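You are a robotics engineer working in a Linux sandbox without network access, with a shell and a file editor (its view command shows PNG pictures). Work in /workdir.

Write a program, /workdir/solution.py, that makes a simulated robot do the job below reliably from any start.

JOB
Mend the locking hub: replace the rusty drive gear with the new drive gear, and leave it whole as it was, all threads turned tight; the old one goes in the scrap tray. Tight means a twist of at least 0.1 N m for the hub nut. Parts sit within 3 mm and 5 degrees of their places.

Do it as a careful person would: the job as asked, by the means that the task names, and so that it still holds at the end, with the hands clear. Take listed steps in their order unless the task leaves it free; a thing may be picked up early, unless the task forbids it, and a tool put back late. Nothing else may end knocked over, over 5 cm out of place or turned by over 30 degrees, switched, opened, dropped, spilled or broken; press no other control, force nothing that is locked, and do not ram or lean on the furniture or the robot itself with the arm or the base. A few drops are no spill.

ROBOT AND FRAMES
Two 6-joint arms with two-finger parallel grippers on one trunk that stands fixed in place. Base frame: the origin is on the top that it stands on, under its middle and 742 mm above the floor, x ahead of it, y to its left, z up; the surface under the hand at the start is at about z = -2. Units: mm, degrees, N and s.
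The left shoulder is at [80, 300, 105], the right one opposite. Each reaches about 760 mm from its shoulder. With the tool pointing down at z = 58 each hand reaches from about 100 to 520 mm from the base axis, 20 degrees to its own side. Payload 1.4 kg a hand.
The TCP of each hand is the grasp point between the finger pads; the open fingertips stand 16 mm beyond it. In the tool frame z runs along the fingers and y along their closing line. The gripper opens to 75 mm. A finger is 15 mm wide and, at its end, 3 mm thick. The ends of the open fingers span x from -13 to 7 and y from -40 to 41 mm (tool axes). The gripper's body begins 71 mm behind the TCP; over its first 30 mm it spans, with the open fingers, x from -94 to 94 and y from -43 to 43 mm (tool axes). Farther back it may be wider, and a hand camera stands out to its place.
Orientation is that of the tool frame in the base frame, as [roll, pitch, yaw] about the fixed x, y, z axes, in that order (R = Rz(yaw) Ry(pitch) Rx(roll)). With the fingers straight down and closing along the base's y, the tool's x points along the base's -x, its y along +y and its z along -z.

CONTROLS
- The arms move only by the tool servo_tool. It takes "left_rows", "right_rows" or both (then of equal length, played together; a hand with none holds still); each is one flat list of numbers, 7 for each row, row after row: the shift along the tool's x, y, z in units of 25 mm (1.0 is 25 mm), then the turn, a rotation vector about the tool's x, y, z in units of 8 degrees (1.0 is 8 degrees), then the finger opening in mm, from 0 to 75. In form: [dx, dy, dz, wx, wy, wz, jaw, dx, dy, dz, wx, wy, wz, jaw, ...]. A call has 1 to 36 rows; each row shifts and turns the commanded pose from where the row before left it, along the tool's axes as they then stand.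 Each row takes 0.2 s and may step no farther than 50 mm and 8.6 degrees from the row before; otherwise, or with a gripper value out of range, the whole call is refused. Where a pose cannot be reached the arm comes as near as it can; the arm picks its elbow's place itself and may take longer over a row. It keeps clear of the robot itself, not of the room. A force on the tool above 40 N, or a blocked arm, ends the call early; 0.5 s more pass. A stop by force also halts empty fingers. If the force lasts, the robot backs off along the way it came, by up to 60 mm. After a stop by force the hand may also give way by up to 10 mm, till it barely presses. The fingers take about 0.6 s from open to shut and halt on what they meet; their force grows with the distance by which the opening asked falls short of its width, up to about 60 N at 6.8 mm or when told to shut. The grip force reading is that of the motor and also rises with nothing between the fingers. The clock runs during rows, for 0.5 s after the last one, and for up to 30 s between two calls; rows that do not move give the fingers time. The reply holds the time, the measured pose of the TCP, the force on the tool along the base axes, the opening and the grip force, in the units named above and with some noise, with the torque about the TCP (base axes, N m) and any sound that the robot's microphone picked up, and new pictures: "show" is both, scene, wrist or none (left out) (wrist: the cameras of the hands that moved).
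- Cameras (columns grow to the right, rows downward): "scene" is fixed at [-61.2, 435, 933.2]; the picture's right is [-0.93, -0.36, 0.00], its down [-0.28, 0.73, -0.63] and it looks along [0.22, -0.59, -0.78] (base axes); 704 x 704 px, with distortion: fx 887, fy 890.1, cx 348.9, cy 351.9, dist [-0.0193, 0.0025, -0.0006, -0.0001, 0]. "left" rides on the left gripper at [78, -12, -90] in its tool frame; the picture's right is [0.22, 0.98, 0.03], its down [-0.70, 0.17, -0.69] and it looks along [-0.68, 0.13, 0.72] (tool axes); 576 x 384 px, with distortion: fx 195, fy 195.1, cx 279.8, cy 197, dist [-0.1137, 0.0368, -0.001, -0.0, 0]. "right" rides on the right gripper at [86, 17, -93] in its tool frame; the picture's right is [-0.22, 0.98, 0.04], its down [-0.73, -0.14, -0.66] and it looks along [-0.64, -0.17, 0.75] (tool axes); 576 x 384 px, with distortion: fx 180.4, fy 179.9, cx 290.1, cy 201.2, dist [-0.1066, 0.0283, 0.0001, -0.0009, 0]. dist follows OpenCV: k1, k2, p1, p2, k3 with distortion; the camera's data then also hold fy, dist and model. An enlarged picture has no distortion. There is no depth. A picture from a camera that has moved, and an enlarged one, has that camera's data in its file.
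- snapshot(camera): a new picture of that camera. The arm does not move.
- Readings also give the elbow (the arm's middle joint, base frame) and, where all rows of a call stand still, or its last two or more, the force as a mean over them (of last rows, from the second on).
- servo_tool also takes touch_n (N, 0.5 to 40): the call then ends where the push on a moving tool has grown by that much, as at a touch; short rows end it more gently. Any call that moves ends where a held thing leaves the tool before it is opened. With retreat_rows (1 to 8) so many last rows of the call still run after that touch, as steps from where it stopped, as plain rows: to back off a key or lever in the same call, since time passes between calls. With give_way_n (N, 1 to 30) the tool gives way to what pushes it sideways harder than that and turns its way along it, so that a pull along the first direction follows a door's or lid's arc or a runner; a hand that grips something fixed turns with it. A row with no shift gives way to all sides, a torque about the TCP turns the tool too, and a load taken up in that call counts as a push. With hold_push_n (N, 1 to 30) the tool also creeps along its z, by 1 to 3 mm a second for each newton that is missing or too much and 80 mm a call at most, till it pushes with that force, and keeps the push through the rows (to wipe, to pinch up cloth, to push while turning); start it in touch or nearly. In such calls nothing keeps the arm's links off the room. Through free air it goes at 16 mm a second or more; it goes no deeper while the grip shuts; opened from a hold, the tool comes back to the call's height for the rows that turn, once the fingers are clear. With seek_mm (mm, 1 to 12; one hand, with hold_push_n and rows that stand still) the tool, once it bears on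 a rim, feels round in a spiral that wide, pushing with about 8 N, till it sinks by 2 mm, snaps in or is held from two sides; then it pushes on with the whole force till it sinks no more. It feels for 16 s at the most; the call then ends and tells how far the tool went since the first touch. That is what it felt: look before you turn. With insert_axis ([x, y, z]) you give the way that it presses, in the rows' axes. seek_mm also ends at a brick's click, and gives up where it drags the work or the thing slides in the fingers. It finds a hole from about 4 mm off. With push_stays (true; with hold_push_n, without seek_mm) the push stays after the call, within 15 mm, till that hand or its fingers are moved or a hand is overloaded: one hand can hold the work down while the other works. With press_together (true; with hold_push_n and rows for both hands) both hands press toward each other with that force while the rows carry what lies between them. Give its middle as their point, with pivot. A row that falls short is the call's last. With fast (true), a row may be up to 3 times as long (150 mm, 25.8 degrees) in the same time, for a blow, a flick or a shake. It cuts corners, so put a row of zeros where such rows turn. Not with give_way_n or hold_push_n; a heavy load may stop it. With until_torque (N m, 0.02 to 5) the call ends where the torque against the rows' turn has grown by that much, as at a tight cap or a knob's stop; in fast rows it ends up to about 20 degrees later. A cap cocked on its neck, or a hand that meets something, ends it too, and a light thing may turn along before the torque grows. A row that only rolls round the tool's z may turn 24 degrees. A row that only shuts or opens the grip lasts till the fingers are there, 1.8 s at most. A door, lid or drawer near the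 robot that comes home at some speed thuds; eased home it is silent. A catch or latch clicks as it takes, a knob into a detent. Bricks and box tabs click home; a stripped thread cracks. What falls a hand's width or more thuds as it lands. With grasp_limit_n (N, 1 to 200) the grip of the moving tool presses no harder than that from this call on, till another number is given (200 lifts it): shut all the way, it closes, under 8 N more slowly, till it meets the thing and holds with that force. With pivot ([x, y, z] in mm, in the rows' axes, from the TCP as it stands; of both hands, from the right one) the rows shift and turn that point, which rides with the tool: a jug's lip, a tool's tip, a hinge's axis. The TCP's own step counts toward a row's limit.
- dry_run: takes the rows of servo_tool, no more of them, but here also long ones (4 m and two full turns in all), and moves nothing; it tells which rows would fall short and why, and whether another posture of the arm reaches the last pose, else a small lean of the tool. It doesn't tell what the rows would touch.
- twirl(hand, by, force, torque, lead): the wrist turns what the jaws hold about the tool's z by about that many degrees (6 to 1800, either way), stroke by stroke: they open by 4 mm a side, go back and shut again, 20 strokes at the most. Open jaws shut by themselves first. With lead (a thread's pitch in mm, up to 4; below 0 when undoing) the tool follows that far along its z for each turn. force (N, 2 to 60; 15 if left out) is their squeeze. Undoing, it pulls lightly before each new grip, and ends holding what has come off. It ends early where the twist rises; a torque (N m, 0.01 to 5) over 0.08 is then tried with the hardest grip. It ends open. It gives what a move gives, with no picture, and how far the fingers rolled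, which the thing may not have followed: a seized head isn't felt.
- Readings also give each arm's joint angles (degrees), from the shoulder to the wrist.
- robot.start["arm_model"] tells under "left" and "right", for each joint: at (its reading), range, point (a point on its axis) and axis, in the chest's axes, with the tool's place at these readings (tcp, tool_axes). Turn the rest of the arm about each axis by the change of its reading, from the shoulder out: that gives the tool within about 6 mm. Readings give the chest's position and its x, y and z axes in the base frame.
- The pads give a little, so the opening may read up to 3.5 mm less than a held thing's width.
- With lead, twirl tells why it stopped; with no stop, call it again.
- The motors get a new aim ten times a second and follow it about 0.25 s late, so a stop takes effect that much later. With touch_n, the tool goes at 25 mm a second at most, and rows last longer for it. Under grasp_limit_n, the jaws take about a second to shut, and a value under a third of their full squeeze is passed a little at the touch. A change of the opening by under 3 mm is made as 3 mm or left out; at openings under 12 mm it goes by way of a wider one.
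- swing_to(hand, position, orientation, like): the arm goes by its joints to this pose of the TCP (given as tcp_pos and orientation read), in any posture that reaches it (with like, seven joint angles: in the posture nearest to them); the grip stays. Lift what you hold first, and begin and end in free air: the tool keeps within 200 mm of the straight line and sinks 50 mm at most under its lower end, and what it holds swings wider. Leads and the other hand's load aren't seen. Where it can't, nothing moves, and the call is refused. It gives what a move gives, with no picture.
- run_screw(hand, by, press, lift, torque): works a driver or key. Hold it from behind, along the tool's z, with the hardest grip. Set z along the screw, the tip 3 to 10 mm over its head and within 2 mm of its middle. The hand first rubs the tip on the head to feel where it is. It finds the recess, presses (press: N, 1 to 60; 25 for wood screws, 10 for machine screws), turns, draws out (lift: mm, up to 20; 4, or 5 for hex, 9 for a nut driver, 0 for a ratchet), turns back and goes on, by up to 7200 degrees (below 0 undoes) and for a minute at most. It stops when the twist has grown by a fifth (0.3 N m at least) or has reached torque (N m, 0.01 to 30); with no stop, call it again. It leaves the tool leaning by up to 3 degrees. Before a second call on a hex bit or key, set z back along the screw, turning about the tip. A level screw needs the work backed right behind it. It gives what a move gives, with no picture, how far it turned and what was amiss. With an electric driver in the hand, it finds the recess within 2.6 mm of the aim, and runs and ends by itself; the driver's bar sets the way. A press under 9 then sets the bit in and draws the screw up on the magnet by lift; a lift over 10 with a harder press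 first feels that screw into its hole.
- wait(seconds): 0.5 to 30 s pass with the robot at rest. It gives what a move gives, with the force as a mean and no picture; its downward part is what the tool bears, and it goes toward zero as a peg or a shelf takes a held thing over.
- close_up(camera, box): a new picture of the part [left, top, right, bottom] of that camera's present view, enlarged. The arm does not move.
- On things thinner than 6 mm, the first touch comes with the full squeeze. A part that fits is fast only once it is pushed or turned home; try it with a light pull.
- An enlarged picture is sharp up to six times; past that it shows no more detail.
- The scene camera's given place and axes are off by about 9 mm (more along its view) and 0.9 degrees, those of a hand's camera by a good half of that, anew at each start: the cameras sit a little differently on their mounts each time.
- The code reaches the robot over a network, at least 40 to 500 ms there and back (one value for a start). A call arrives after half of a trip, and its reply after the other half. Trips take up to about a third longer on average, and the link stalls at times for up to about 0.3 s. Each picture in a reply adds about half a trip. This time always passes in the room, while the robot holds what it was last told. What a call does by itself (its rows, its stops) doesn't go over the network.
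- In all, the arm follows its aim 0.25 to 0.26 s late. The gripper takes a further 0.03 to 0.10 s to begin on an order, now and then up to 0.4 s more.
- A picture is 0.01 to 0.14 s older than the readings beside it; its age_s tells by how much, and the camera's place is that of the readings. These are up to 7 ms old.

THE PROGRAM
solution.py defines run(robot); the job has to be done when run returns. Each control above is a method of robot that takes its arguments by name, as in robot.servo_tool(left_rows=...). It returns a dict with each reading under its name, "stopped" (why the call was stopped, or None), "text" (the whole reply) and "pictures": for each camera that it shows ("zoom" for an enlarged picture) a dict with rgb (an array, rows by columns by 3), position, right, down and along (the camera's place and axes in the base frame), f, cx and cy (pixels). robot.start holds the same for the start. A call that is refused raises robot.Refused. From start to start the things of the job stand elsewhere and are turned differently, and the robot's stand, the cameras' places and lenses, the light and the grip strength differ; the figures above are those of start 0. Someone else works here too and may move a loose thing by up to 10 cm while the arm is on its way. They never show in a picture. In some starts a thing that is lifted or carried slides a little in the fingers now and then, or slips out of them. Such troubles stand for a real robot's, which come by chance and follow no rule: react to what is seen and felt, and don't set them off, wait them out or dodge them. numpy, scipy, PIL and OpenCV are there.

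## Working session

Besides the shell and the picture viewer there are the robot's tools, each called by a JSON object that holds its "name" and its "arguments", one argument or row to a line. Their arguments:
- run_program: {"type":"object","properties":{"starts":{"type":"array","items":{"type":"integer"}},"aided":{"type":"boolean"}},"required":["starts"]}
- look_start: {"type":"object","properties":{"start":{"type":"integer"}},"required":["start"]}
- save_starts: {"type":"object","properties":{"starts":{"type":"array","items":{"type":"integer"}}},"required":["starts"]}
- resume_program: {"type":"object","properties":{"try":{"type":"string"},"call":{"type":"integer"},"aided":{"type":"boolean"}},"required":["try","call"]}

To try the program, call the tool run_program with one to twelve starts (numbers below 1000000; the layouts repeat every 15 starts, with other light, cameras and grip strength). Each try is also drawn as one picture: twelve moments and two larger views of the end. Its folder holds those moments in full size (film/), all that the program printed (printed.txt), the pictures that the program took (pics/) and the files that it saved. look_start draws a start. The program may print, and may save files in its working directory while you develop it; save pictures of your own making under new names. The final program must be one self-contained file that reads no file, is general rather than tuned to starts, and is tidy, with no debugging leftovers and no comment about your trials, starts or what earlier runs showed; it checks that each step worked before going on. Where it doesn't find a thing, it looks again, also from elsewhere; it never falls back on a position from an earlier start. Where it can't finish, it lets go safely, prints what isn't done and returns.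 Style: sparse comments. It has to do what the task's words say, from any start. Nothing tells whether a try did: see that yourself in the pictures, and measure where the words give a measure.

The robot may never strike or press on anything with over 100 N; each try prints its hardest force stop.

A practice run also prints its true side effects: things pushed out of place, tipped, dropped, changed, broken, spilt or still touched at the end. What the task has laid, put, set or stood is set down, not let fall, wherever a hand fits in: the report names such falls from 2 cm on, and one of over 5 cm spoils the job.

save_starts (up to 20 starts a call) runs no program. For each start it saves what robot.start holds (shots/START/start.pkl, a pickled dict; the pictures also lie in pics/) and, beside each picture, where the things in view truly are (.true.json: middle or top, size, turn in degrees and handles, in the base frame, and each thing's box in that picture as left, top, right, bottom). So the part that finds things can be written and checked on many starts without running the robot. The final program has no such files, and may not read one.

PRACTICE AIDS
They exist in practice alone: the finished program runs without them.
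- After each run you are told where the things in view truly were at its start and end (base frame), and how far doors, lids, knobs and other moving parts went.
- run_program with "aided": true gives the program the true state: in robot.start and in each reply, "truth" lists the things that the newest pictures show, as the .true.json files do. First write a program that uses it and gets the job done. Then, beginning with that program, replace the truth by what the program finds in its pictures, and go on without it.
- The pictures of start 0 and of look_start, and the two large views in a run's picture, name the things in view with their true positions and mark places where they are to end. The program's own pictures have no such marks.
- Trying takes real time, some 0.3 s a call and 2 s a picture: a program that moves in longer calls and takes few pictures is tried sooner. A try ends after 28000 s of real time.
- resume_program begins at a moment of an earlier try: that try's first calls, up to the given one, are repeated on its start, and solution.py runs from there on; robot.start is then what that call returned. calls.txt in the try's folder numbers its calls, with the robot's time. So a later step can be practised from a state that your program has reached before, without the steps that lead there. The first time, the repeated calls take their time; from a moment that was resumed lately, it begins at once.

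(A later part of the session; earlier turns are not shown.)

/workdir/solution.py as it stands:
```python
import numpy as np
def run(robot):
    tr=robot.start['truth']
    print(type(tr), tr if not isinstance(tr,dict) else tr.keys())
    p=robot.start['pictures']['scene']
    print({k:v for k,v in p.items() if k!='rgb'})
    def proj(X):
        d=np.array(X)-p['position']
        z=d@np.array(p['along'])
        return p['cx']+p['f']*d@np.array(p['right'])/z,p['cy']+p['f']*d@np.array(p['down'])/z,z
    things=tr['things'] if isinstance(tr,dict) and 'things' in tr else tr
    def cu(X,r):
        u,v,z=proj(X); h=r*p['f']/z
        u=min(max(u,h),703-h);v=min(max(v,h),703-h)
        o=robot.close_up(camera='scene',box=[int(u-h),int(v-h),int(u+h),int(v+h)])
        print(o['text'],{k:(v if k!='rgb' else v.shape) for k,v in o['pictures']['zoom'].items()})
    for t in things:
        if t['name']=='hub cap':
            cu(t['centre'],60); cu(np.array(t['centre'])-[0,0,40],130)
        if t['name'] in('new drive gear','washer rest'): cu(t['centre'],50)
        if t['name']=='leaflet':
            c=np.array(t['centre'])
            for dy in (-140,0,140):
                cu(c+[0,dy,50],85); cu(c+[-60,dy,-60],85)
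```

{"name": "run_program", "arguments": {
  "starts": [2,5],
  "aided": true
}}

```text
start 2: the program ran to its end; ended at 3 s after 10 calls; force stops 0; side effects: none; picture: runs/002_start2/film.png
truly, at the start (base frame, mm): new drive gear middle [160.0, 332.0, 6.0], turned -132.0 degrees; hub cap middle [207.0, 119.0, 87.0], turned -94.0 degrees; hub nut middle [237.0, 117.0, 111.0], turned 12.0 degrees; hub nut middle [182.0, 154.0, 110.0], turned 168.0 degrees; hub nut middle [177.0, 88.0, 110.0], turned 126.0 degrees; scrap top [167.0, -122.0, -1.0], turned -132.0 degrees; washer rest middle [323.0, 320.0, 8.0], turned -101.0 degrees; leaflet middle [479.0, 114.0, 138.0], turned -94.0 degrees; wheel studs box middle [575.0, -390.0, 21.0], turned -93.0 degrees; scrap tray middle [167.0, -122.0, 9.0], turned -132.0 degrees; headlamp bulb box middle [757.0, -342.0, 46.0], turned 135.0 degrees
truly, at the end (base frame, mm): new drive gear middle [160.0, 332.0, 6.0], turned -132.0 degrees; hub cap middle [207.0, 119.0, 87.0], turned -94.0 degrees; hub nut middle [237.0, 117.0, 111.0], turned 12.0 degrees; hub nut middle [182.0, 154.0, 110.0], turned 168.0 degrees; hub nut middle [177.0, 88.0, 110.0], turned 126.0 degrees; scrap top [167.0, -122.0, -1.0], turned -132.0 degrees; washer rest middle [323.0, 320.0, 8.0], turned -101.0 degrees; leaflet middle [479.0, 114.0, 138.0], turned -94.0 degrees; wheel studs box middle [575.0, -390.0, 21.0], turned -93.0 degrees; scrap tray middle [167.0, -122.0, 9.0], turned -132.0 degrees; headlamp bulb box middle [757.0, -342.0, 46.0], turned 135.0 degrees
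8.9, 'cx': 231.2, 'cy': 265.7, 'age_s': 0.088, 'rgb': (704, 704, 3)}
2.97 times; it has an f, cx and cy of its own {'position': array([-271.7, -444.2,  749.7]), 'right': array([ 0.7801, -0.6257,  0.    ]), 'down': array([-0.4108, -0.5122, -0.7543]), 'along': array([ 0.472 ,  0.5884, -0.6566]), 'f': 2755.0, 'cx': 296.6, 'cy': 232.3, 'age_s': 0.109, 'rgb': (704, 704, 3)}
9.14 times; it has an f, cx and cy of its own {'position': array([-271.7, -444.2,  749.7]), 'right': array([ 0.7801, -0.6257,  0.    ]), 'down': array([-0.4108, -0.5122, -0.7543]), 'along': array([ 0.472 ,  0.5884, -0.6566]), 'f': 8472.6, 'cx': 455.4, 'cy': 884.3, 'age_s': 0.096, 'rgb': (704, 704, 3)}
4.33 times; it has an f, cx and cy of its own {'position': array([-271.7, -444.2,  749.7]), 'right': array([ 0.7801, -0.6257,  0.    ]), 'down': array([-0.4108, -0.5122, -0.7543]), 'along': array([ 0.472 ,  0.5884, -0.6566]), 'f': 4010.6, 'cx': -743.5, 'cy': 761.1, 'age_s': 0.093, 'rgb': (704, 704, 3)}
4.52 times; it has an f, cx and cy of its own {'position': array([-271.7, -444.2,  749.7]), 'right': array([ 0.7801, -0.6257,  0.    ]), 'down': array([-0.4108, -0.5122, -0.7543]), 'along': array([ 0.472 ,  0.5884, -0.6566]), 'f': 4188.2, 'cx': -790.0, 'cy': 317.1, 'age_s': 0.114, 'rgb': (704, 704, 3)}
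4.70 times; it has an f, cx and cy of its own {'position': array([-271.7, -444.2,  749.7]), 'right': array([ 0.7801, -0.6257,  0.    ]), 'down': array([-0.4108, -0.5122, -0.7543]), 'along': array([ 0.472 ,  0.5884, -0.6566]), 'f': 4357.8, 'cx': -625.0, 'cy': 1061.7, 'age_s': 0.098, 'rgb': (704, 704, 3)}
4.90 times; it has an f, cx and cy of its own {'position': array([-271.7, -444.2,  749.7]), 'right': array([ 0.7801, -0.6257,  0.    ]), 'down': array([-0.4108, -0.5122, -0.7543]), 'along': array([ 0.472 ,  0.5884, -0.6566]), 'f': 4541.5, 'cx': -431.9, 'cy': 615.0, 'age_s': 0.105, 'rgb': (704, 704, 3)}
5.07 times; it has an f, cx and cy of its own {'position': array([-271.7, -444.2,  749.7]), 'right': array([ 0.7801, -0.6257,  0.    ]), 'down': array([-0.4108, -0.5122, -0.7543]), 'along': array([ 0.472 ,  0.5884, -0.6566]), 'f': 4698.4, 'cx': -258.7, 'cy': 1357.7, 'age_s': 0.102, 'rgb': (704, 704, 3)}
5.26 times; it has an f, cx and cy of its own {'position': array([-271.7, -444.2,  749.7]), 'right': array([ 0.7801, -0.6257,  0.    ]), 'down': array([-0.4108, -0.5122, -0.7543]), 'along': array([ 0.472 ,  0.5884, -0.6566]), 'f': 4875.8, 'cx': -66.7, 'cy': 910.2, 'age_s': 0.086, 'rgb': (704, 704, 3)}

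start 5: the program ran to its end; ended at 6 s after 10 calls; force stops 0; side effects: none; picture: runs/002_start5/film.png
truly, at the start (base frame, mm): new drive gear middle [146.0, 47.0, 0.0], turned -63.0 degrees; hub cap middle [183.0, -156.0, 76.0], turned -88.0 degrees; hub nut middle [211.0, -155.0, 98.0], turned -167.0 degrees; hub nut middle [156.0, -126.0, 99.0], turned 77.0 degrees; hub nut middle [158.0, -188.0, 97.0], turned -88.0 degrees; scrap top [288.0, -534.0, -6.0], turned -51.0 degrees; brake cleaner can middle [563.0, 375.0, 96.0], turned -51.0 degrees; brake cleaner can cap middle [563.0, 375.0, 195.0], turned -51.0 degrees; leaflet middle [478.0, -140.0, 130.0], turned -91.0 degrees; scrap tray middle [288.0, -534.0, 5.0], turned -51.0 degrees; washer rest middle [280.0, 38.0, 2.0], turned -117.0 degrees; oxygen sensor box middle [742.0, 426.0, 19.0], turned 100.0 degrees
truly, at the end (base frame, mm): new drive gear middle [146.0, 47.0, 0.0], turned -63.0 degrees; hub cap middle [183.0, -156.0, 76.0], turned -88.0 degrees; hub nut middle [211.0, -155.0, 98.0], turned -167.0 degrees; hub nut middle [156.0, -126.0, 99.0], turned 77.0 degrees; hub nut middle [158.0, -188.0, 97.0], turned -88.0 degrees; scrap top [288.0, -534.0, -6.0], turned -51.0 degrees; brake cleaner can middle [563.0, 375.0, 96.0], turned -51.0 degrees; brake cleaner can cap middle [563.0, 375.0, 195.0], turned -51.0 degrees; leaflet middle [478.0, -140.0, 130.0], turned -91.0 degrees; scrap tray middle [288.0, -534.0, 5.0], turned -51.0 degrees; washer rest middle [280.0, 38.0, 2.0], turned -117.0 degrees; oxygen sensor box middle [742.0, 426.0, 19.0], turned 100.0 degrees
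128.4, 'cx': -142.7, 'cy': -7.9, 'age_s': 0.109, 'rgb': (704, 704, 3)}
4.19 times; it has an f, cx and cy of its own {'position': array([-562.7,  741.6,  848.4]), 'right': array([-0.7201, -0.6939,  0.    ]), 'down': array([-0.3573,  0.3708, -0.8572]), 'along': array([ 0.5948, -0.6173, -0.5149]), 'f': 3822.3, 'cx': 121.4, 'cy': 92.5, 'age_s': 0.073, 'rgb': (704, 704, 3)}
7.19 times; it has an f, cx and cy of its own {'position': array([-562.7,  741.6,  848.4]), 'right': array([-0.7201, -0.6939,  0.    ]), 'down': array([-0.3573,  0.3708, -0.8572]), 'along': array([ 0.5948, -0.6173, -0.5149]), 'f': 6563.7, 'cx': 520.7, 'cy': 1085.3, 'age_s': 0.086, 'rgb': (704, 704, 3)}
7.33 times; it has an f, cx and cy of its own {'position': array([-562.7,  741.6,  848.4]), 'right': array([-0.7201, -0.6939,  0.    ]), 'down': array([-0.3573,  0.3708, -0.8572]), 'along': array([ 0.5948, -0.6173, -0.5149]), 'f': 6689.0, 'cx': 344.5, 'cy': 608.9, 'age_s': 0.087, 'rgb': (704, 704, 3)}
6.84 times; it has an f, cx and cy of its own {'position': array([-562.7,  741.6,  848.4]), 'right': array([-0.7201, -0.6939,  0.    ]), 'down': array([-0.3573,  0.3708, -0.8572]), 'along': array([ 0.5948, -0.6173, -0.5149]), 'f': 6239.4, 'cx': 922.8, 'cy': 874.9, 'age_s': 0.091, 'rgb': (704, 704, 3)}
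6.90 times; it has an f, cx and cy of its own {'position': array([-562.7,  741.6,  848.4]), 'right': array([-0.7201, -0.6939,  0.    ]), 'down': array([-0.3573,  0.3708, -0.8572]), 'along': array([ 0.5948, -0.6173, -0.5149]), 'f': 6300.7, 'cx': 745.3, 'cy': 397.1, 'age_s': 0.061, 'rgb': (704, 704, 3)}
6.46 times; it has an f, cx and cy of its own {'position': array([-562.7,  741.6,  848.4]), 'right': array([-0.7201, -0.6939,  0.    ]), 'down': array([-0.3573,  0.3708, -0.8572]), 'along': array([ 0.5948, -0.6173, -0.5149]), 'f': 5895.8, 'cx': 1330.3, 'cy': 658.6, 'age_s': 0.101, 'rgb': (704, 704, 3)}
6.52 times; it has an f, cx and cy of its own {'position': array([-562.7,  741.6,  848.4]), 'right': array([-0.7201, -0.6939,  0.    ]), 'down': array([-0.3573,  0.3708, -0.8572]), 'along': array([ 0.5948, -0.6173, -0.5149]), 'f': 5945.8, 'cx': 1146.9, 'cy': 182.9, 'age_s': 0.062, 'rgb': (704, 704, 3)}
10.49 times; it has an f, cx and cy of its own {'position': array([-562.7,  741.6,  848.4]), 'right': array([-0.7201, -0.6939,  0.    ]), 'down': array([-0.3573,  0.3708, -0.8572]), 'along': array([ 0.5948, -0.6173, -0.5149]), 'f': 9572.4, 'cx': 1186.2, 'cy': -785.5, 'age_s': 0.052, 'rgb': (704, 704, 3)}
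```

```bash
cd /workdir && ls -R runs/002_start2; cat runs/002_start2/calls.txt; head -c 3000 runs/002_start2/printed.txt; cat > dev/tile.py <<'E'
import sys,cv2,numpy as np
# tile.py out cols scale files...
out,cols,sc=sys.argv[1],int(sys.argv[2]),float(sys.argv[3])
ims=[cv2.imread(f) for f in sys.argv[4:]]
H=max(i.shape[0] for i in ims);W=max(i.shape[1] for i in ims)
rows=(len(ims)+cols-1)//cols
m=np.zeros((rows*H,cols*W,3),np.uint8)
for k,(i,f) in enumerate(zip(ims,sys.argv[4:])):
    r,c=divmod(k,cols); m[r*H:r*H+i.shape[0],c*W:c*W+i.shape[1]]=i
    p=f.split('/')
    cv2.putText(m,(p[1] if len(p)>2 else '')+' '+p[-1],(c*W+5,r*H+int(20/sc**.5)),0,.6/sc**.5,(0,255,255),2)
cv2.imwrite(out,cv2.resize(m,None,fx=sc,fy=sc,interpolation=cv2.INTER_AREA if sc<1 else cv2.INTER_CUBIC))
E
python3 dev/tile.py dev/t.png 3 0.9 $(ls runs/002_start2/pics/*zoom*.png | head -4) $(ls runs/002_start5/pics/*zoom*.png | head -2);  python3 dev/tile.py dev/t2.png 3 0.9 $(ls runs/002_start2/pics/*zoom*.png | tail -6)
```

```text
runs/002_start2:
calls.txt
film
film.png
pics
printed.txt
solution.py

runs/002_start2/film:
00_0s.png
01_0s.png
02_0s.png
03_0s.png
04_0s.png
05_0s.png
06_3s.png
07_3s.png
08_3s.png
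09_3s.png
10_3s.png
11_3s.png

runs/002_start2/pics:
000_left.json
000_left.png
000_right.json
000_right.png
000_scene.json
000_scene.png
001_zoom.json
001_zoom.png
002_zoom.json
002_zoom.png
003_zoom.json
003_zoom.png
004_zoom.json
004_zoom.png
005_zoom.json
005_zoom.png
006_zoom.json
006_zoom.png
007_zoom.json
007_zoom.png
008_zoom.json
008_zoom.png
009_zoom.json
009_zoom.png
010_zoom.json
010_zoom.png
1 0.1 s close_up
2 0.5 s close_up
3 0.8 s close_up
4 1.1 s close_up
5 1.4 s close_up
6 1.8 s close_up
7 2.1 s close_up
8 2.5 s close_up
9 2.8 s close_up
10 3.1 s close_up
<class 'list'> [{'name': 'new drive gear', 'centre': [160.0, 332.0, 6.0], 'size': [48.0, 48.0, 22.0], 'yaw': -132.0, 'tilt': 0, 'foot_top_z': [-5.0, 17.0]}, {'name': 'hub cap', 'centre': [207.0, 119.0, 87.0], 'size': [87.0, 79.0, 70.0], 'yaw': -94.0, 'tilt': 0, 'foot_top_z': [52.0, 122.0]}, {'name': 'hub nut', 'centre': [237.0, 117.0, 111.0], 'size': [18.0, 18.0, 11.0], 'yaw': 12.0, 'tilt': 0, 'foot_top_z': [105.0, 116.0]}, {'name': 'hub nut', 'centre': [182.0, 154.0, 110.0], 'size': [18.0, 18.0, 11.0], 'yaw': 168.0, 'tilt': 0, 'foot_top_z': [104.0, 116.0]}, {'name': 'hub nut', 'centre': [177.0, 88.0, 110.0], 'size': [18.0, 18.0, 11.0], 'yaw': 126.0, 'tilt': 0, 'foot_top_z': [104.0, 116.0]}, {'name': 'scrap', 'top': [167.0, -122.0, -1.0], 'size': [124.0, 176.0], 'yaw': -132.0}, {'name': 'washer rest', 'centre': [323.0, 320.0, 8.0], 'size': [62.0, 62.0, 26.0], 'yaw': -101.0, 'tilt': 180, 'foot_top_z': [-5.0, 21.0]}, {'name': 'leaflet', 'centre': [479.0, 114.0, 138.0], 'size': [454.0, 208.0, 287.0], 'yaw': -94.0, 'tilt': 0, 'foot_top_z': [-5.0, 282.0]}, {'name': 'wheel studs box', 'centre': [575.0, -390.0, 21.0], 'size': [88.0, 75.0, 53.0], 'yaw': -93.0, 'tilt': 0, 'foot_top_z': [-5.0, 48.0]}, {'name': 'scrap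 tray', 'centre': [167.0, -122.0, 9.0], 'size': [130.0, 183.0, 29.0], 'yaw': -132.0, 'tilt': 0, 'foot_top_z': [-5.0, 24.0]}, {'name': 'headlamp bulb box', 'centre': [757.0, -342.0, 46.0], 'size': [59.0, 59.0, 102.0], 'yaw': 135.0, 'tilt': 0, 'foot_top_z': [-5.0, 96.0]}]
{'position': array([-271.7, -444.2,  749.7]), 'right': array([ 0.7801, -0.6257,  0.    ]), 'down': array([-0.4108, -0.5122, -0.7543]), 'along': array([ 0.472 ,  0.5884, -0.6566]), 'f': 927.3, 'cx': 367.8, 'cy': 354.3, 'fy': 927.7, 'dist': array([ 0.0028,  0.0072, -0.0005,  0.0013,  0.    ]), 'model': 'radial', 'age_s': 0.084}
8.69 times; it has an f, cx and cy of its own {'position': array([-271.7, -444.2,  749.7]), 'right': array([ 0.7801, -0.6257,  0.    ]), 'down': array([-0.4108, -0.5122, -0.7543]), 'along': array([ 0.472 ,  0.5884, -0.6566]), 'f': 8058.6, 'cx': 1402.4, 'cy': 454.4, 'age_s': 0.091, 'rgb': (704, 704, 3)}
6.29 times; it has an f, cx and cy of its own {'position': array([-271.7, -444.2,  749.7]), 'right': array([ 0.7801, -0.6257,  0.    ]), 'down': array([-0.4108, -0.5122, -0.7543]), 'along': array([ 0.472 ,  0.5884, -0.6566]), 'f': 5828.9, 'cx': 231.2, 'cy': 265.7, 'age_s': 0.088, 'rgb': (704, 704, 3)}
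2.97 times; it has an f, cx and cy of its own {'position': array([-271.7, -444.2,  749.7]), 'right': array([ 0.7801, -0.6257,  0.    ]), 'down': array([-0.4108, -0.5122, -0.7543]), 'along': array([ 0.472 ,  0.5884, -0.6566]), 'f': 2755.0, 'cx': 296.6, 'cy': 232.3, 'age_s': 0.109, 'rgb': (704, 704, 3)}
9.14 times; it has an f, cx and cy of its own {'position': array([-271.7, -444.2,  749.7]), 'right': array([ 0.7801, -0.6257,  0.    ]), 'down': array([-0.4108, -0.5122, -0.7543]), 'along': array([ 0.472 ,  0.5884, -0.6566]), 'f': 8472.6, 'cx': 455.4, 'cy': 884.3, 
```

View /workdir/dev/t.png

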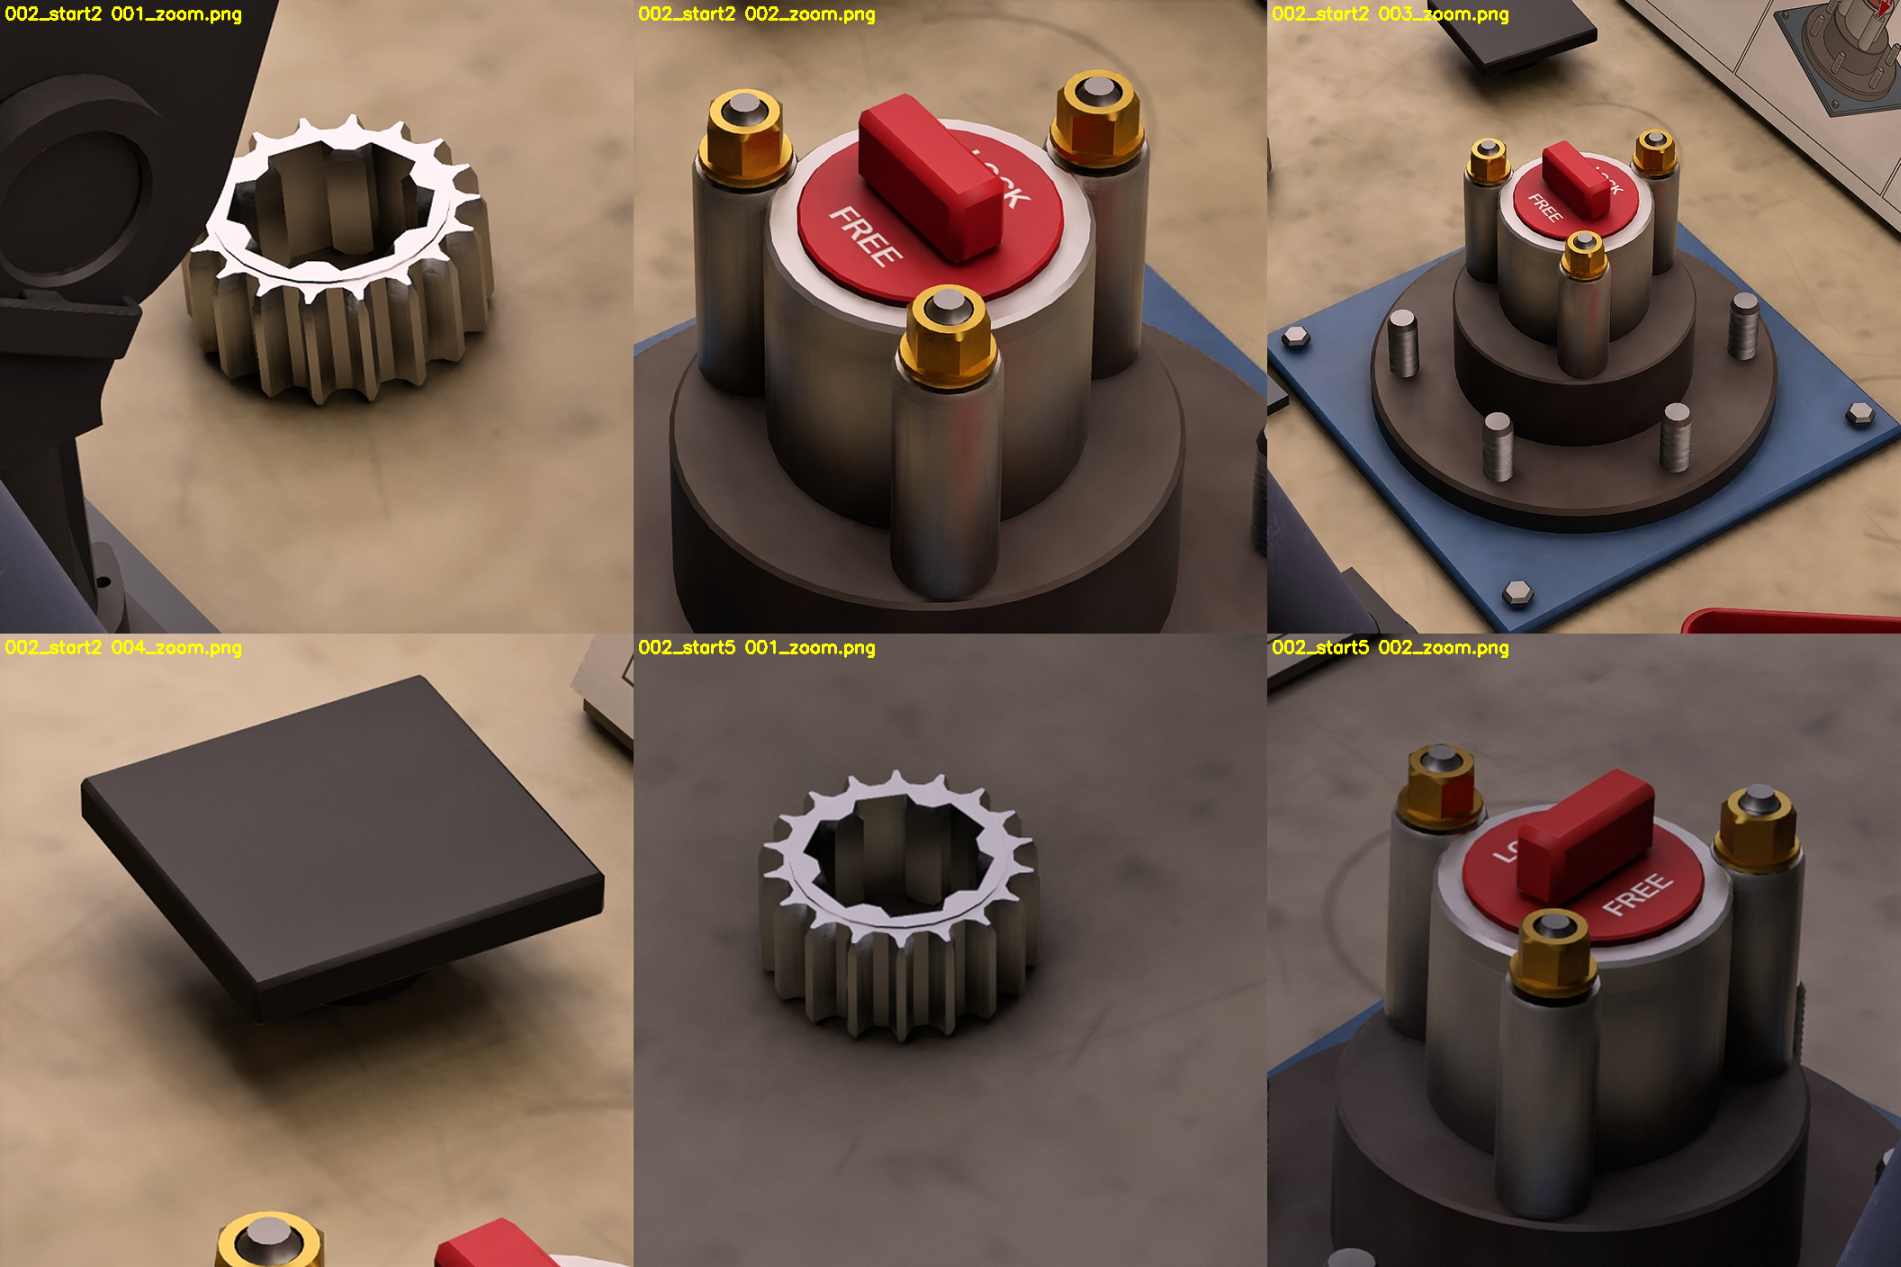

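View /workdir/dev/t2.png

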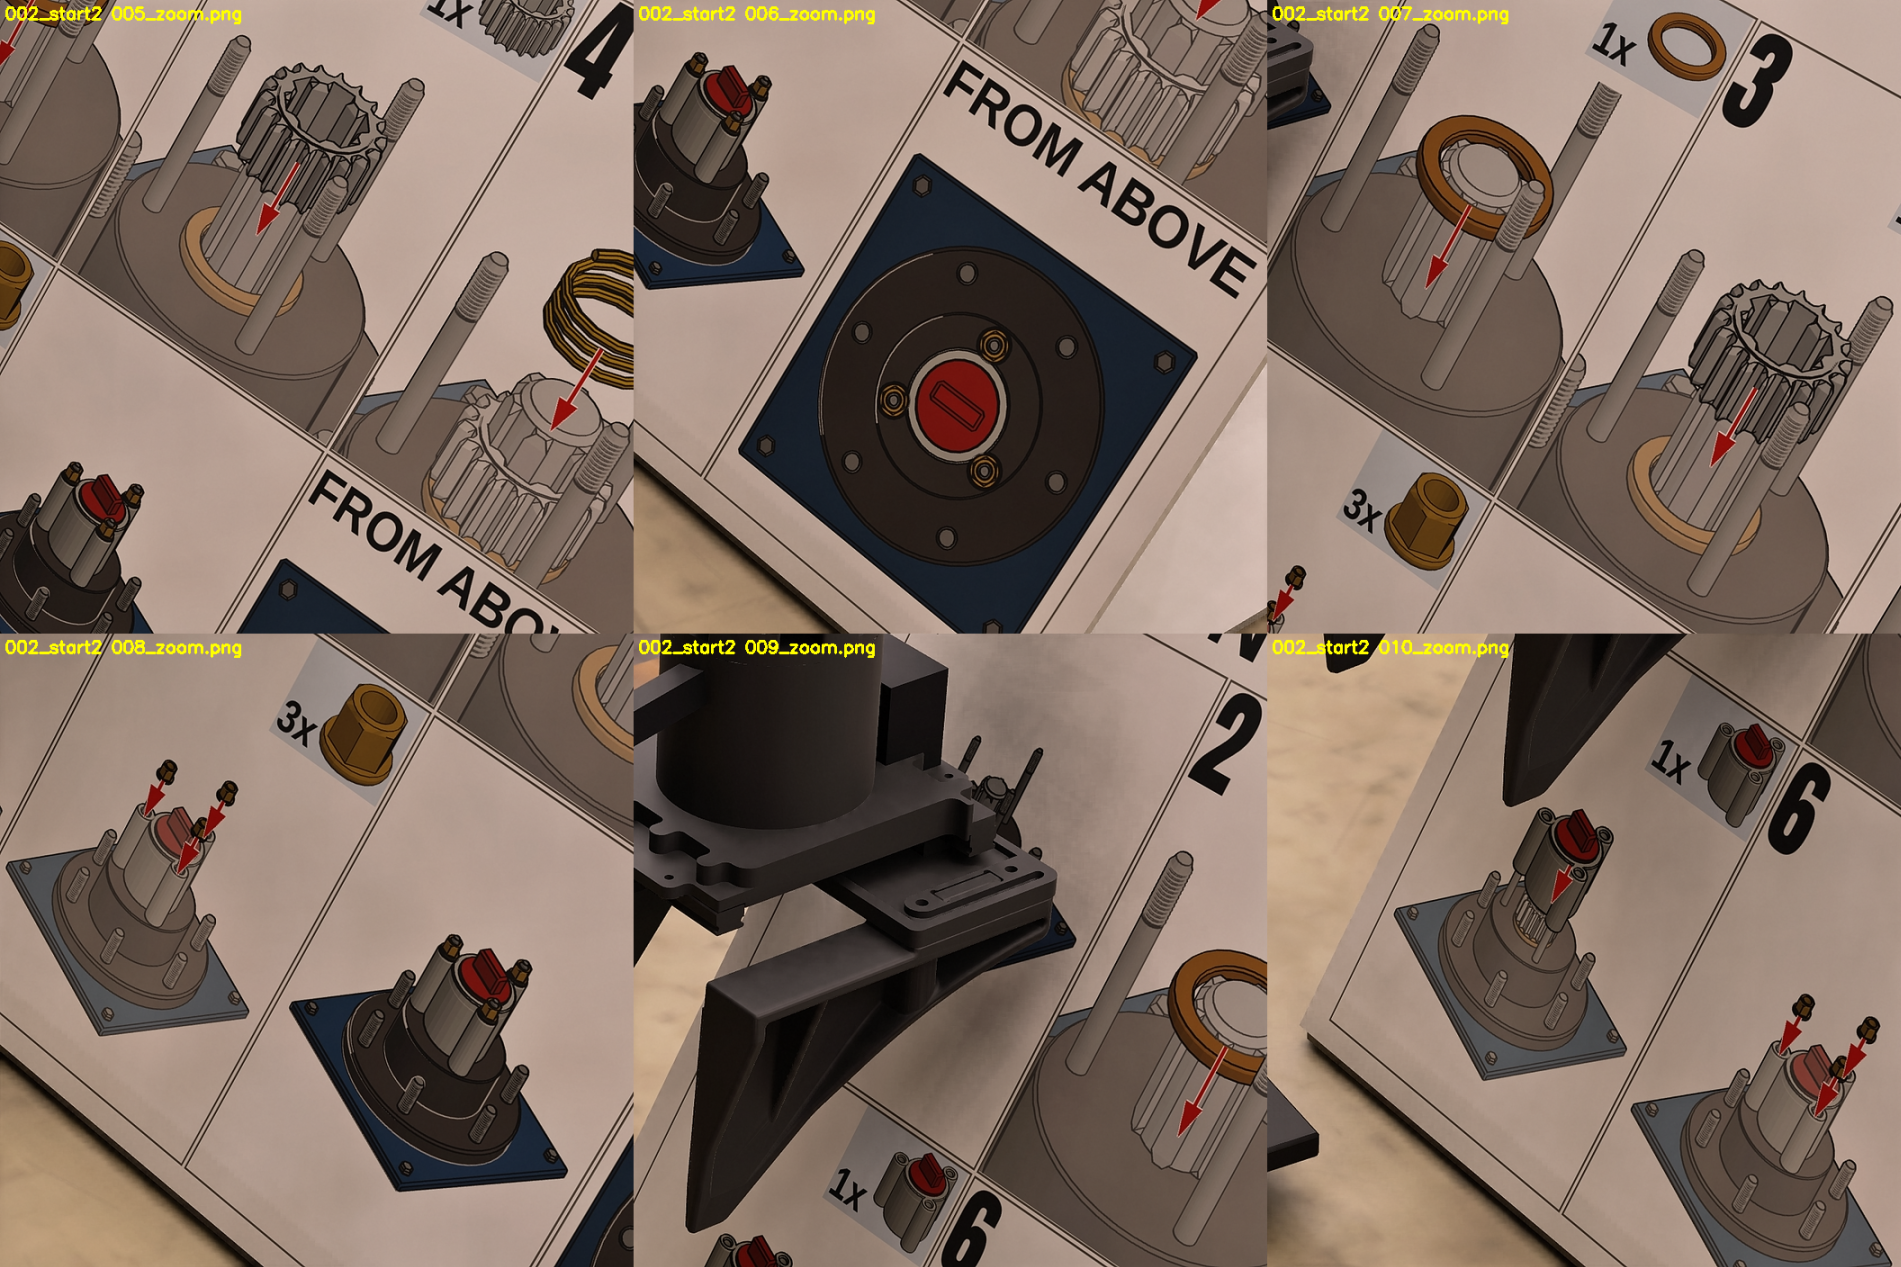

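```bash
cd /workdir && cat > dev/base0.py <<'E'
import numpy as np, pickle, os, time
from scipy.spatial.transform import Rotation as Rot
np.set_printoptions(precision=2,suppress=True,linewidth=160)
LOG=[]
def pose_of(r,h):
    T=np.eye(4); T[:3,:3]=Rot.from_euler('xyz',r[h+'_orientation'],degrees=True).as_matrix(); T[:3,3]=r[h+'_tcp_pos']; return T
def down(p,yaw,pitch=0):
    T=np.eye(4); T[:3,:3]=Rot.from_euler('z',yaw,degrees=True).as_matrix()@np.diag([-1.,1,-1])@Rot.from_euler('y',pitch,degrees=True).as_matrix(); T[:3,3]=p; return T
def rows_to(A,B,jaw,step=25,turn=8):
    d=B[:3,3]-A[:3,3]; w=Rot.from_matrix(A[:3,:3].T@B[:3,:3]).as_rotvec()
    n=int(max(1,np.ceil(np.linalg.norm(d)/step),np.ceil(np.degrees(np.linalg.norm(w))/turn)))
    rows=[];R=A[:3,:3].copy()
    for i in range(n):
        rows+= [*(R.T@d/n/25),*(np.degrees(w)/n/8),jaw]; R=R@Rot.from_rotvec(w/n).as_matrix()
    return [float(x) for x in rows]
class Arm:
    def __init__(s,robot,h):
        s.robot=robot;s.h=h;s.r=robot.start;s.cmd=pose_of(s.r,h);s.jaw=75
    def show(s,tag=''):
        r=s.r;h=s.h;M=pose_of(r,h)
        print(tag,'t',r['time_s'],'pos',M[:3,3],'err',M[:3,3]-s.cmd[:3,3],np.degrees(Rot.from_matrix(M[:3,:3]@s.cmd[:3,:3].T).as_rotvec()),'q',r[h+'_joint angles'],'F',r[h+'_contact_force'],r[h+'_torque'],'jaw',r[h+'_opening'],r[h+'_grasp_force'],r['stopped'])
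        LOG.append((tag,{k:v for k,v in r.items() if k!='pictures'},s.cmd.copy()))
    def go(s,T,jaw=None,tag='',step=25,still=0,**k):
        if jaw is not None: s.jaw=jaw
        rows=rows_to(s.cmd,T,s.jaw,step)+[0,0,0,0,0,0,s.jaw]*still
        s.r=s.robot.servo_tool(**{s.h+'_rows':rows},**k); s.cmd=T.copy(); s.show(tag); return s.r
E
cat dev/base0.py > solution.py; cat >> solution.py <<'E'
def run(robot):
    print(os.getcwd(), [m for m in dir(robot) if not m.startswith('_')])
    a=Arm(robot,'right'); a.show('start')
    a.go(a.cmd,tag='zero');a.go(a.cmd,tag='zero')
    a.go(down([330,-296,200],0),tag='up'); print(a.r['text'])
    a.go(a.cmd,tag='zero')
    a.go(down([176,-166,170],45),tag='hub',show='both')
    a.go(a.cmd,tag='zero',still=3); print(a.r['text'])
    o=robot.close_up(camera='right',box=[96,0,480,384]);print(o['text'],o.keys(),{k:(v if k!='rgb' else v.shape) for k,v in o['pictures']['zoom'].items()})
    o=robot.close_up(camera='right',box=[0,0,576,384]);print(o['text'],{k:(v if k!='rgb' else v.shape) for k,v in o['pictures']['zoom'].items()})
    o=robot.close_up(camera='right',box=[200,100,400,300]);print(o['text'],{k:(v if k!='rgb' else v.shape) for k,v in o['pictures']['zoom'].items()})
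    o=robot.close_up(camera='scene',box=[250,170,470,390])
    p=np.array([176,-166,170.])
    for ax in range(3):
        for d in [1,1,1,1,1,-1,-1,-1,-1,-1]:
            p[ax]+=d
            a.go(down(p,45),tag=f'step{ax} {d}')
    for y in (-45,0,90,135):
        a.go(down(p,y),tag=f'yaw{y}',show='both')
    print(robot.dry_run(right_rows=[0,0,-20,0,0,0,75])['text'])
    print(robot.dry_run(right_rows=[0,0,-1,0,0,0,75]))
E
```

```text
(no output)
```

{"name": "run_program", "arguments": {
  "starts": [0],
  "aided": true
}}

```text
start 0: the program ran to its end; ended at 48 s after 46 calls; force stops 0; side effects: none; picture: runs/003_start0/film.png
truly, at the start (base frame, mm): new drive gear middle [131.0, -8.0, 8.0], turned -134.0 degrees; hub cap middle [184.0, -167.0, 83.0], turned -95.0 degrees; hub nut middle [211.0, -169.0, 106.0], turned -41.0 degrees; hub nut middle [161.0, -134.0, 105.0], turned -137.0 degrees; hub nut middle [156.0, -195.0, 105.0], turned -49.0 degrees; scrap top [239.0, -418.0, 2.0], turned -100.0 degrees; brake cleaner can middle [576.0, 336.0, 91.0], turned -70.0 degrees; leaflet middle [492.0, -107.0, 128.0], turned -90.0 degrees; scrap tray middle [239.0, -418.0, 13.0], turned -100.0 degrees; washer rest middle [306.0, -22.0, 10.0], turned -119.0 degrees; oxygen sensor box middle [787.0, 283.0, 27.0], turned 107.0 degrees
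truly, at the end (base frame, mm): new drive gear middle [131.0, -8.0, 8.0], turned -134.0 degrees; hub cap middle [184.0, -167.0, 83.0], turned -95.0 degrees; hub nut middle [211.0, -169.0, 106.0], turned -41.0 degrees; hub nut middle [161.0, -134.0, 105.0], turned -137.0 degrees; hub nut middle [156.0, -195.0, 105.0], turned -49.0 degrees; brake cleaner can middle [576.0, 336.0, 91.0], turned -70.0 degrees; brake cleaner can cap middle [576.0, 336.0, 179.0], turned -70.0 degrees; washer rest middle [306.0, -22.0, 10.0], turned -119.0 degrees; scrap tray middle [239.0, -418.0, 13.0], turned -100.0 degrees; leaflet middle [492.0, -107.0, 128.0], turned -90.0 degrees; oxygen sensor box middle [787.0, 283.0, 27.0], turned 107.0 degrees
.5  -0.07  0.8 ] q [30.3, -15.2, 0.0, 114.4, 80.4, 89.6, 74.5] F [0.8, 1.0, 0.0] [0.0, -0.04, 0.03] jaw 75.0 0.1 None
yaw0 t 41.5 pos [ 198.8 -168.6  138.3] err [ 22.8  -2.6 -31.7] [-0.1  0.8 -0.3] q [35.4, -9.6, 0.0, 110.5, 79.8, 89.6, 35.7] F [0.7, 0.4, 0.2] [0.02, 0.02, 0.01] jaw 75.0 0.1 None
yaw90 t 44.9 pos [ 202.3 -166.2  139. ] err [ 26.3  -0.2 -31. ] [ 0.3  0.5 -0.4] q [50.9, -9.5, 0.0, 110.0, 79.6, 89.5, -38.7] F [0.2, -0.6, -0.4] [0.01, 0.0, -0.03] jaw 75.0 0.1 None
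yaw135 t 46.9 pos [ 203.2 -164.9  139.2] err [ 27.2   1.1 -30.8] [ 0.35  0.21 -0.5 ] q [55.7, -15.6, 0.0, 114.7, 80.8, 89.6, -78.8] F [1.4, 1.0, 1.2] [0.04, 0.02, -0.01] jaw 75.0 0.0 None
right hand would fall short: row 1 (row 1: joint 4 at its end (1 is at the shoulder); short by 470.0 mm and 0.0 degrees; no clear posture reaches the last pose from here)
{'stopped': None, 'text': 'every row is in reach', 'every row is in reach': '', 'truth': [{'name': 'new drive gear', 'centre': [131.0, -8.0, 8.0], 'size': [45.0, 44.0, 20.0], 'yaw': -134.0, 'tilt': 0, 'foot_top_z': [-2.0, 18.0]}, {'name': 'hub cap', 'centre': [184.0, -167.0, 83.0], 'size': [80.0, 73.0, 65.0], 'yaw': -95.0, 'tilt': 0, 'foot_top_z': [50.0, 115.0]}, {'name': 'hub nut', 'centre': [211.0, -169.0, 106.0], 'size': [17.0, 17.0, 11.0], 'yaw': -41.0, 'tilt': 0, 'foot_top_z': [101.0, 111.0]}, {'name': 'hub nut', 'centre': [161.0, -134.0, 105.0], 'size': [17.0, 17.0, 11.0], 'yaw': -137.0, 'tilt': 0, 'foot_top_z': [99.0, 110.0]}, {'name': 'hub nut', 'centre': [156.0, -195.0, 105.0], 'size': [17.0, 17.0, 11.0], 'yaw': -49.0, 'tilt': 0, 'foot_top_z': [100.0, 110.0]}, {'name': 'brake cleaner can', 'centre': [576.0, 336.0, 91.0], 'size': [63.0, 61.0, 186.0], 'yaw': -70.0, 'tilt': 0, 'foot_top_z': [-2.0, 184.0]}, {'name': 'brake cleaner can cap', 'centre': [576.0, 336.0, 179.0], 'size': [61.0, 61.0, 38.0], 'yaw': -70.0, 'tilt': 0, 'foot_top_z': [160.0, 198.0]}, {'name': 'washer rest', 'centre': [306.0, -22.0, 10.0], 'size': [57.0, 57.0, 24.0], 'yaw': -119.0, 'tilt': 0, 'foot_top_z': [-2.0, 22.0]}, {'name': 'scrap tray', 'centre': [239.0, -418.0, 13.0], 'size': [138.0, 158.0, 30.0], 'yaw': -100.0, 'tilt': 0, 'foot_top_z': [-2.0, 28.0]}, {'name': 'leaflet', 'centre': [492.0, -107.0, 128.0], 'size': [411.0, 189.0, 260.0],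 'yaw': -90.0, 'tilt': 0, 'foot_top_z': [-2.0, 258.0]}, {'name': 'oxygen sensor box', 'centre': [787.0, 283.0, 27.0], 'size': [59.0, 129.0, 59.0], 'yaw': 107.0, 'tilt': 0, 'foot_top_z': [-2.0, 57.0]}], 'pictures': {}}
```

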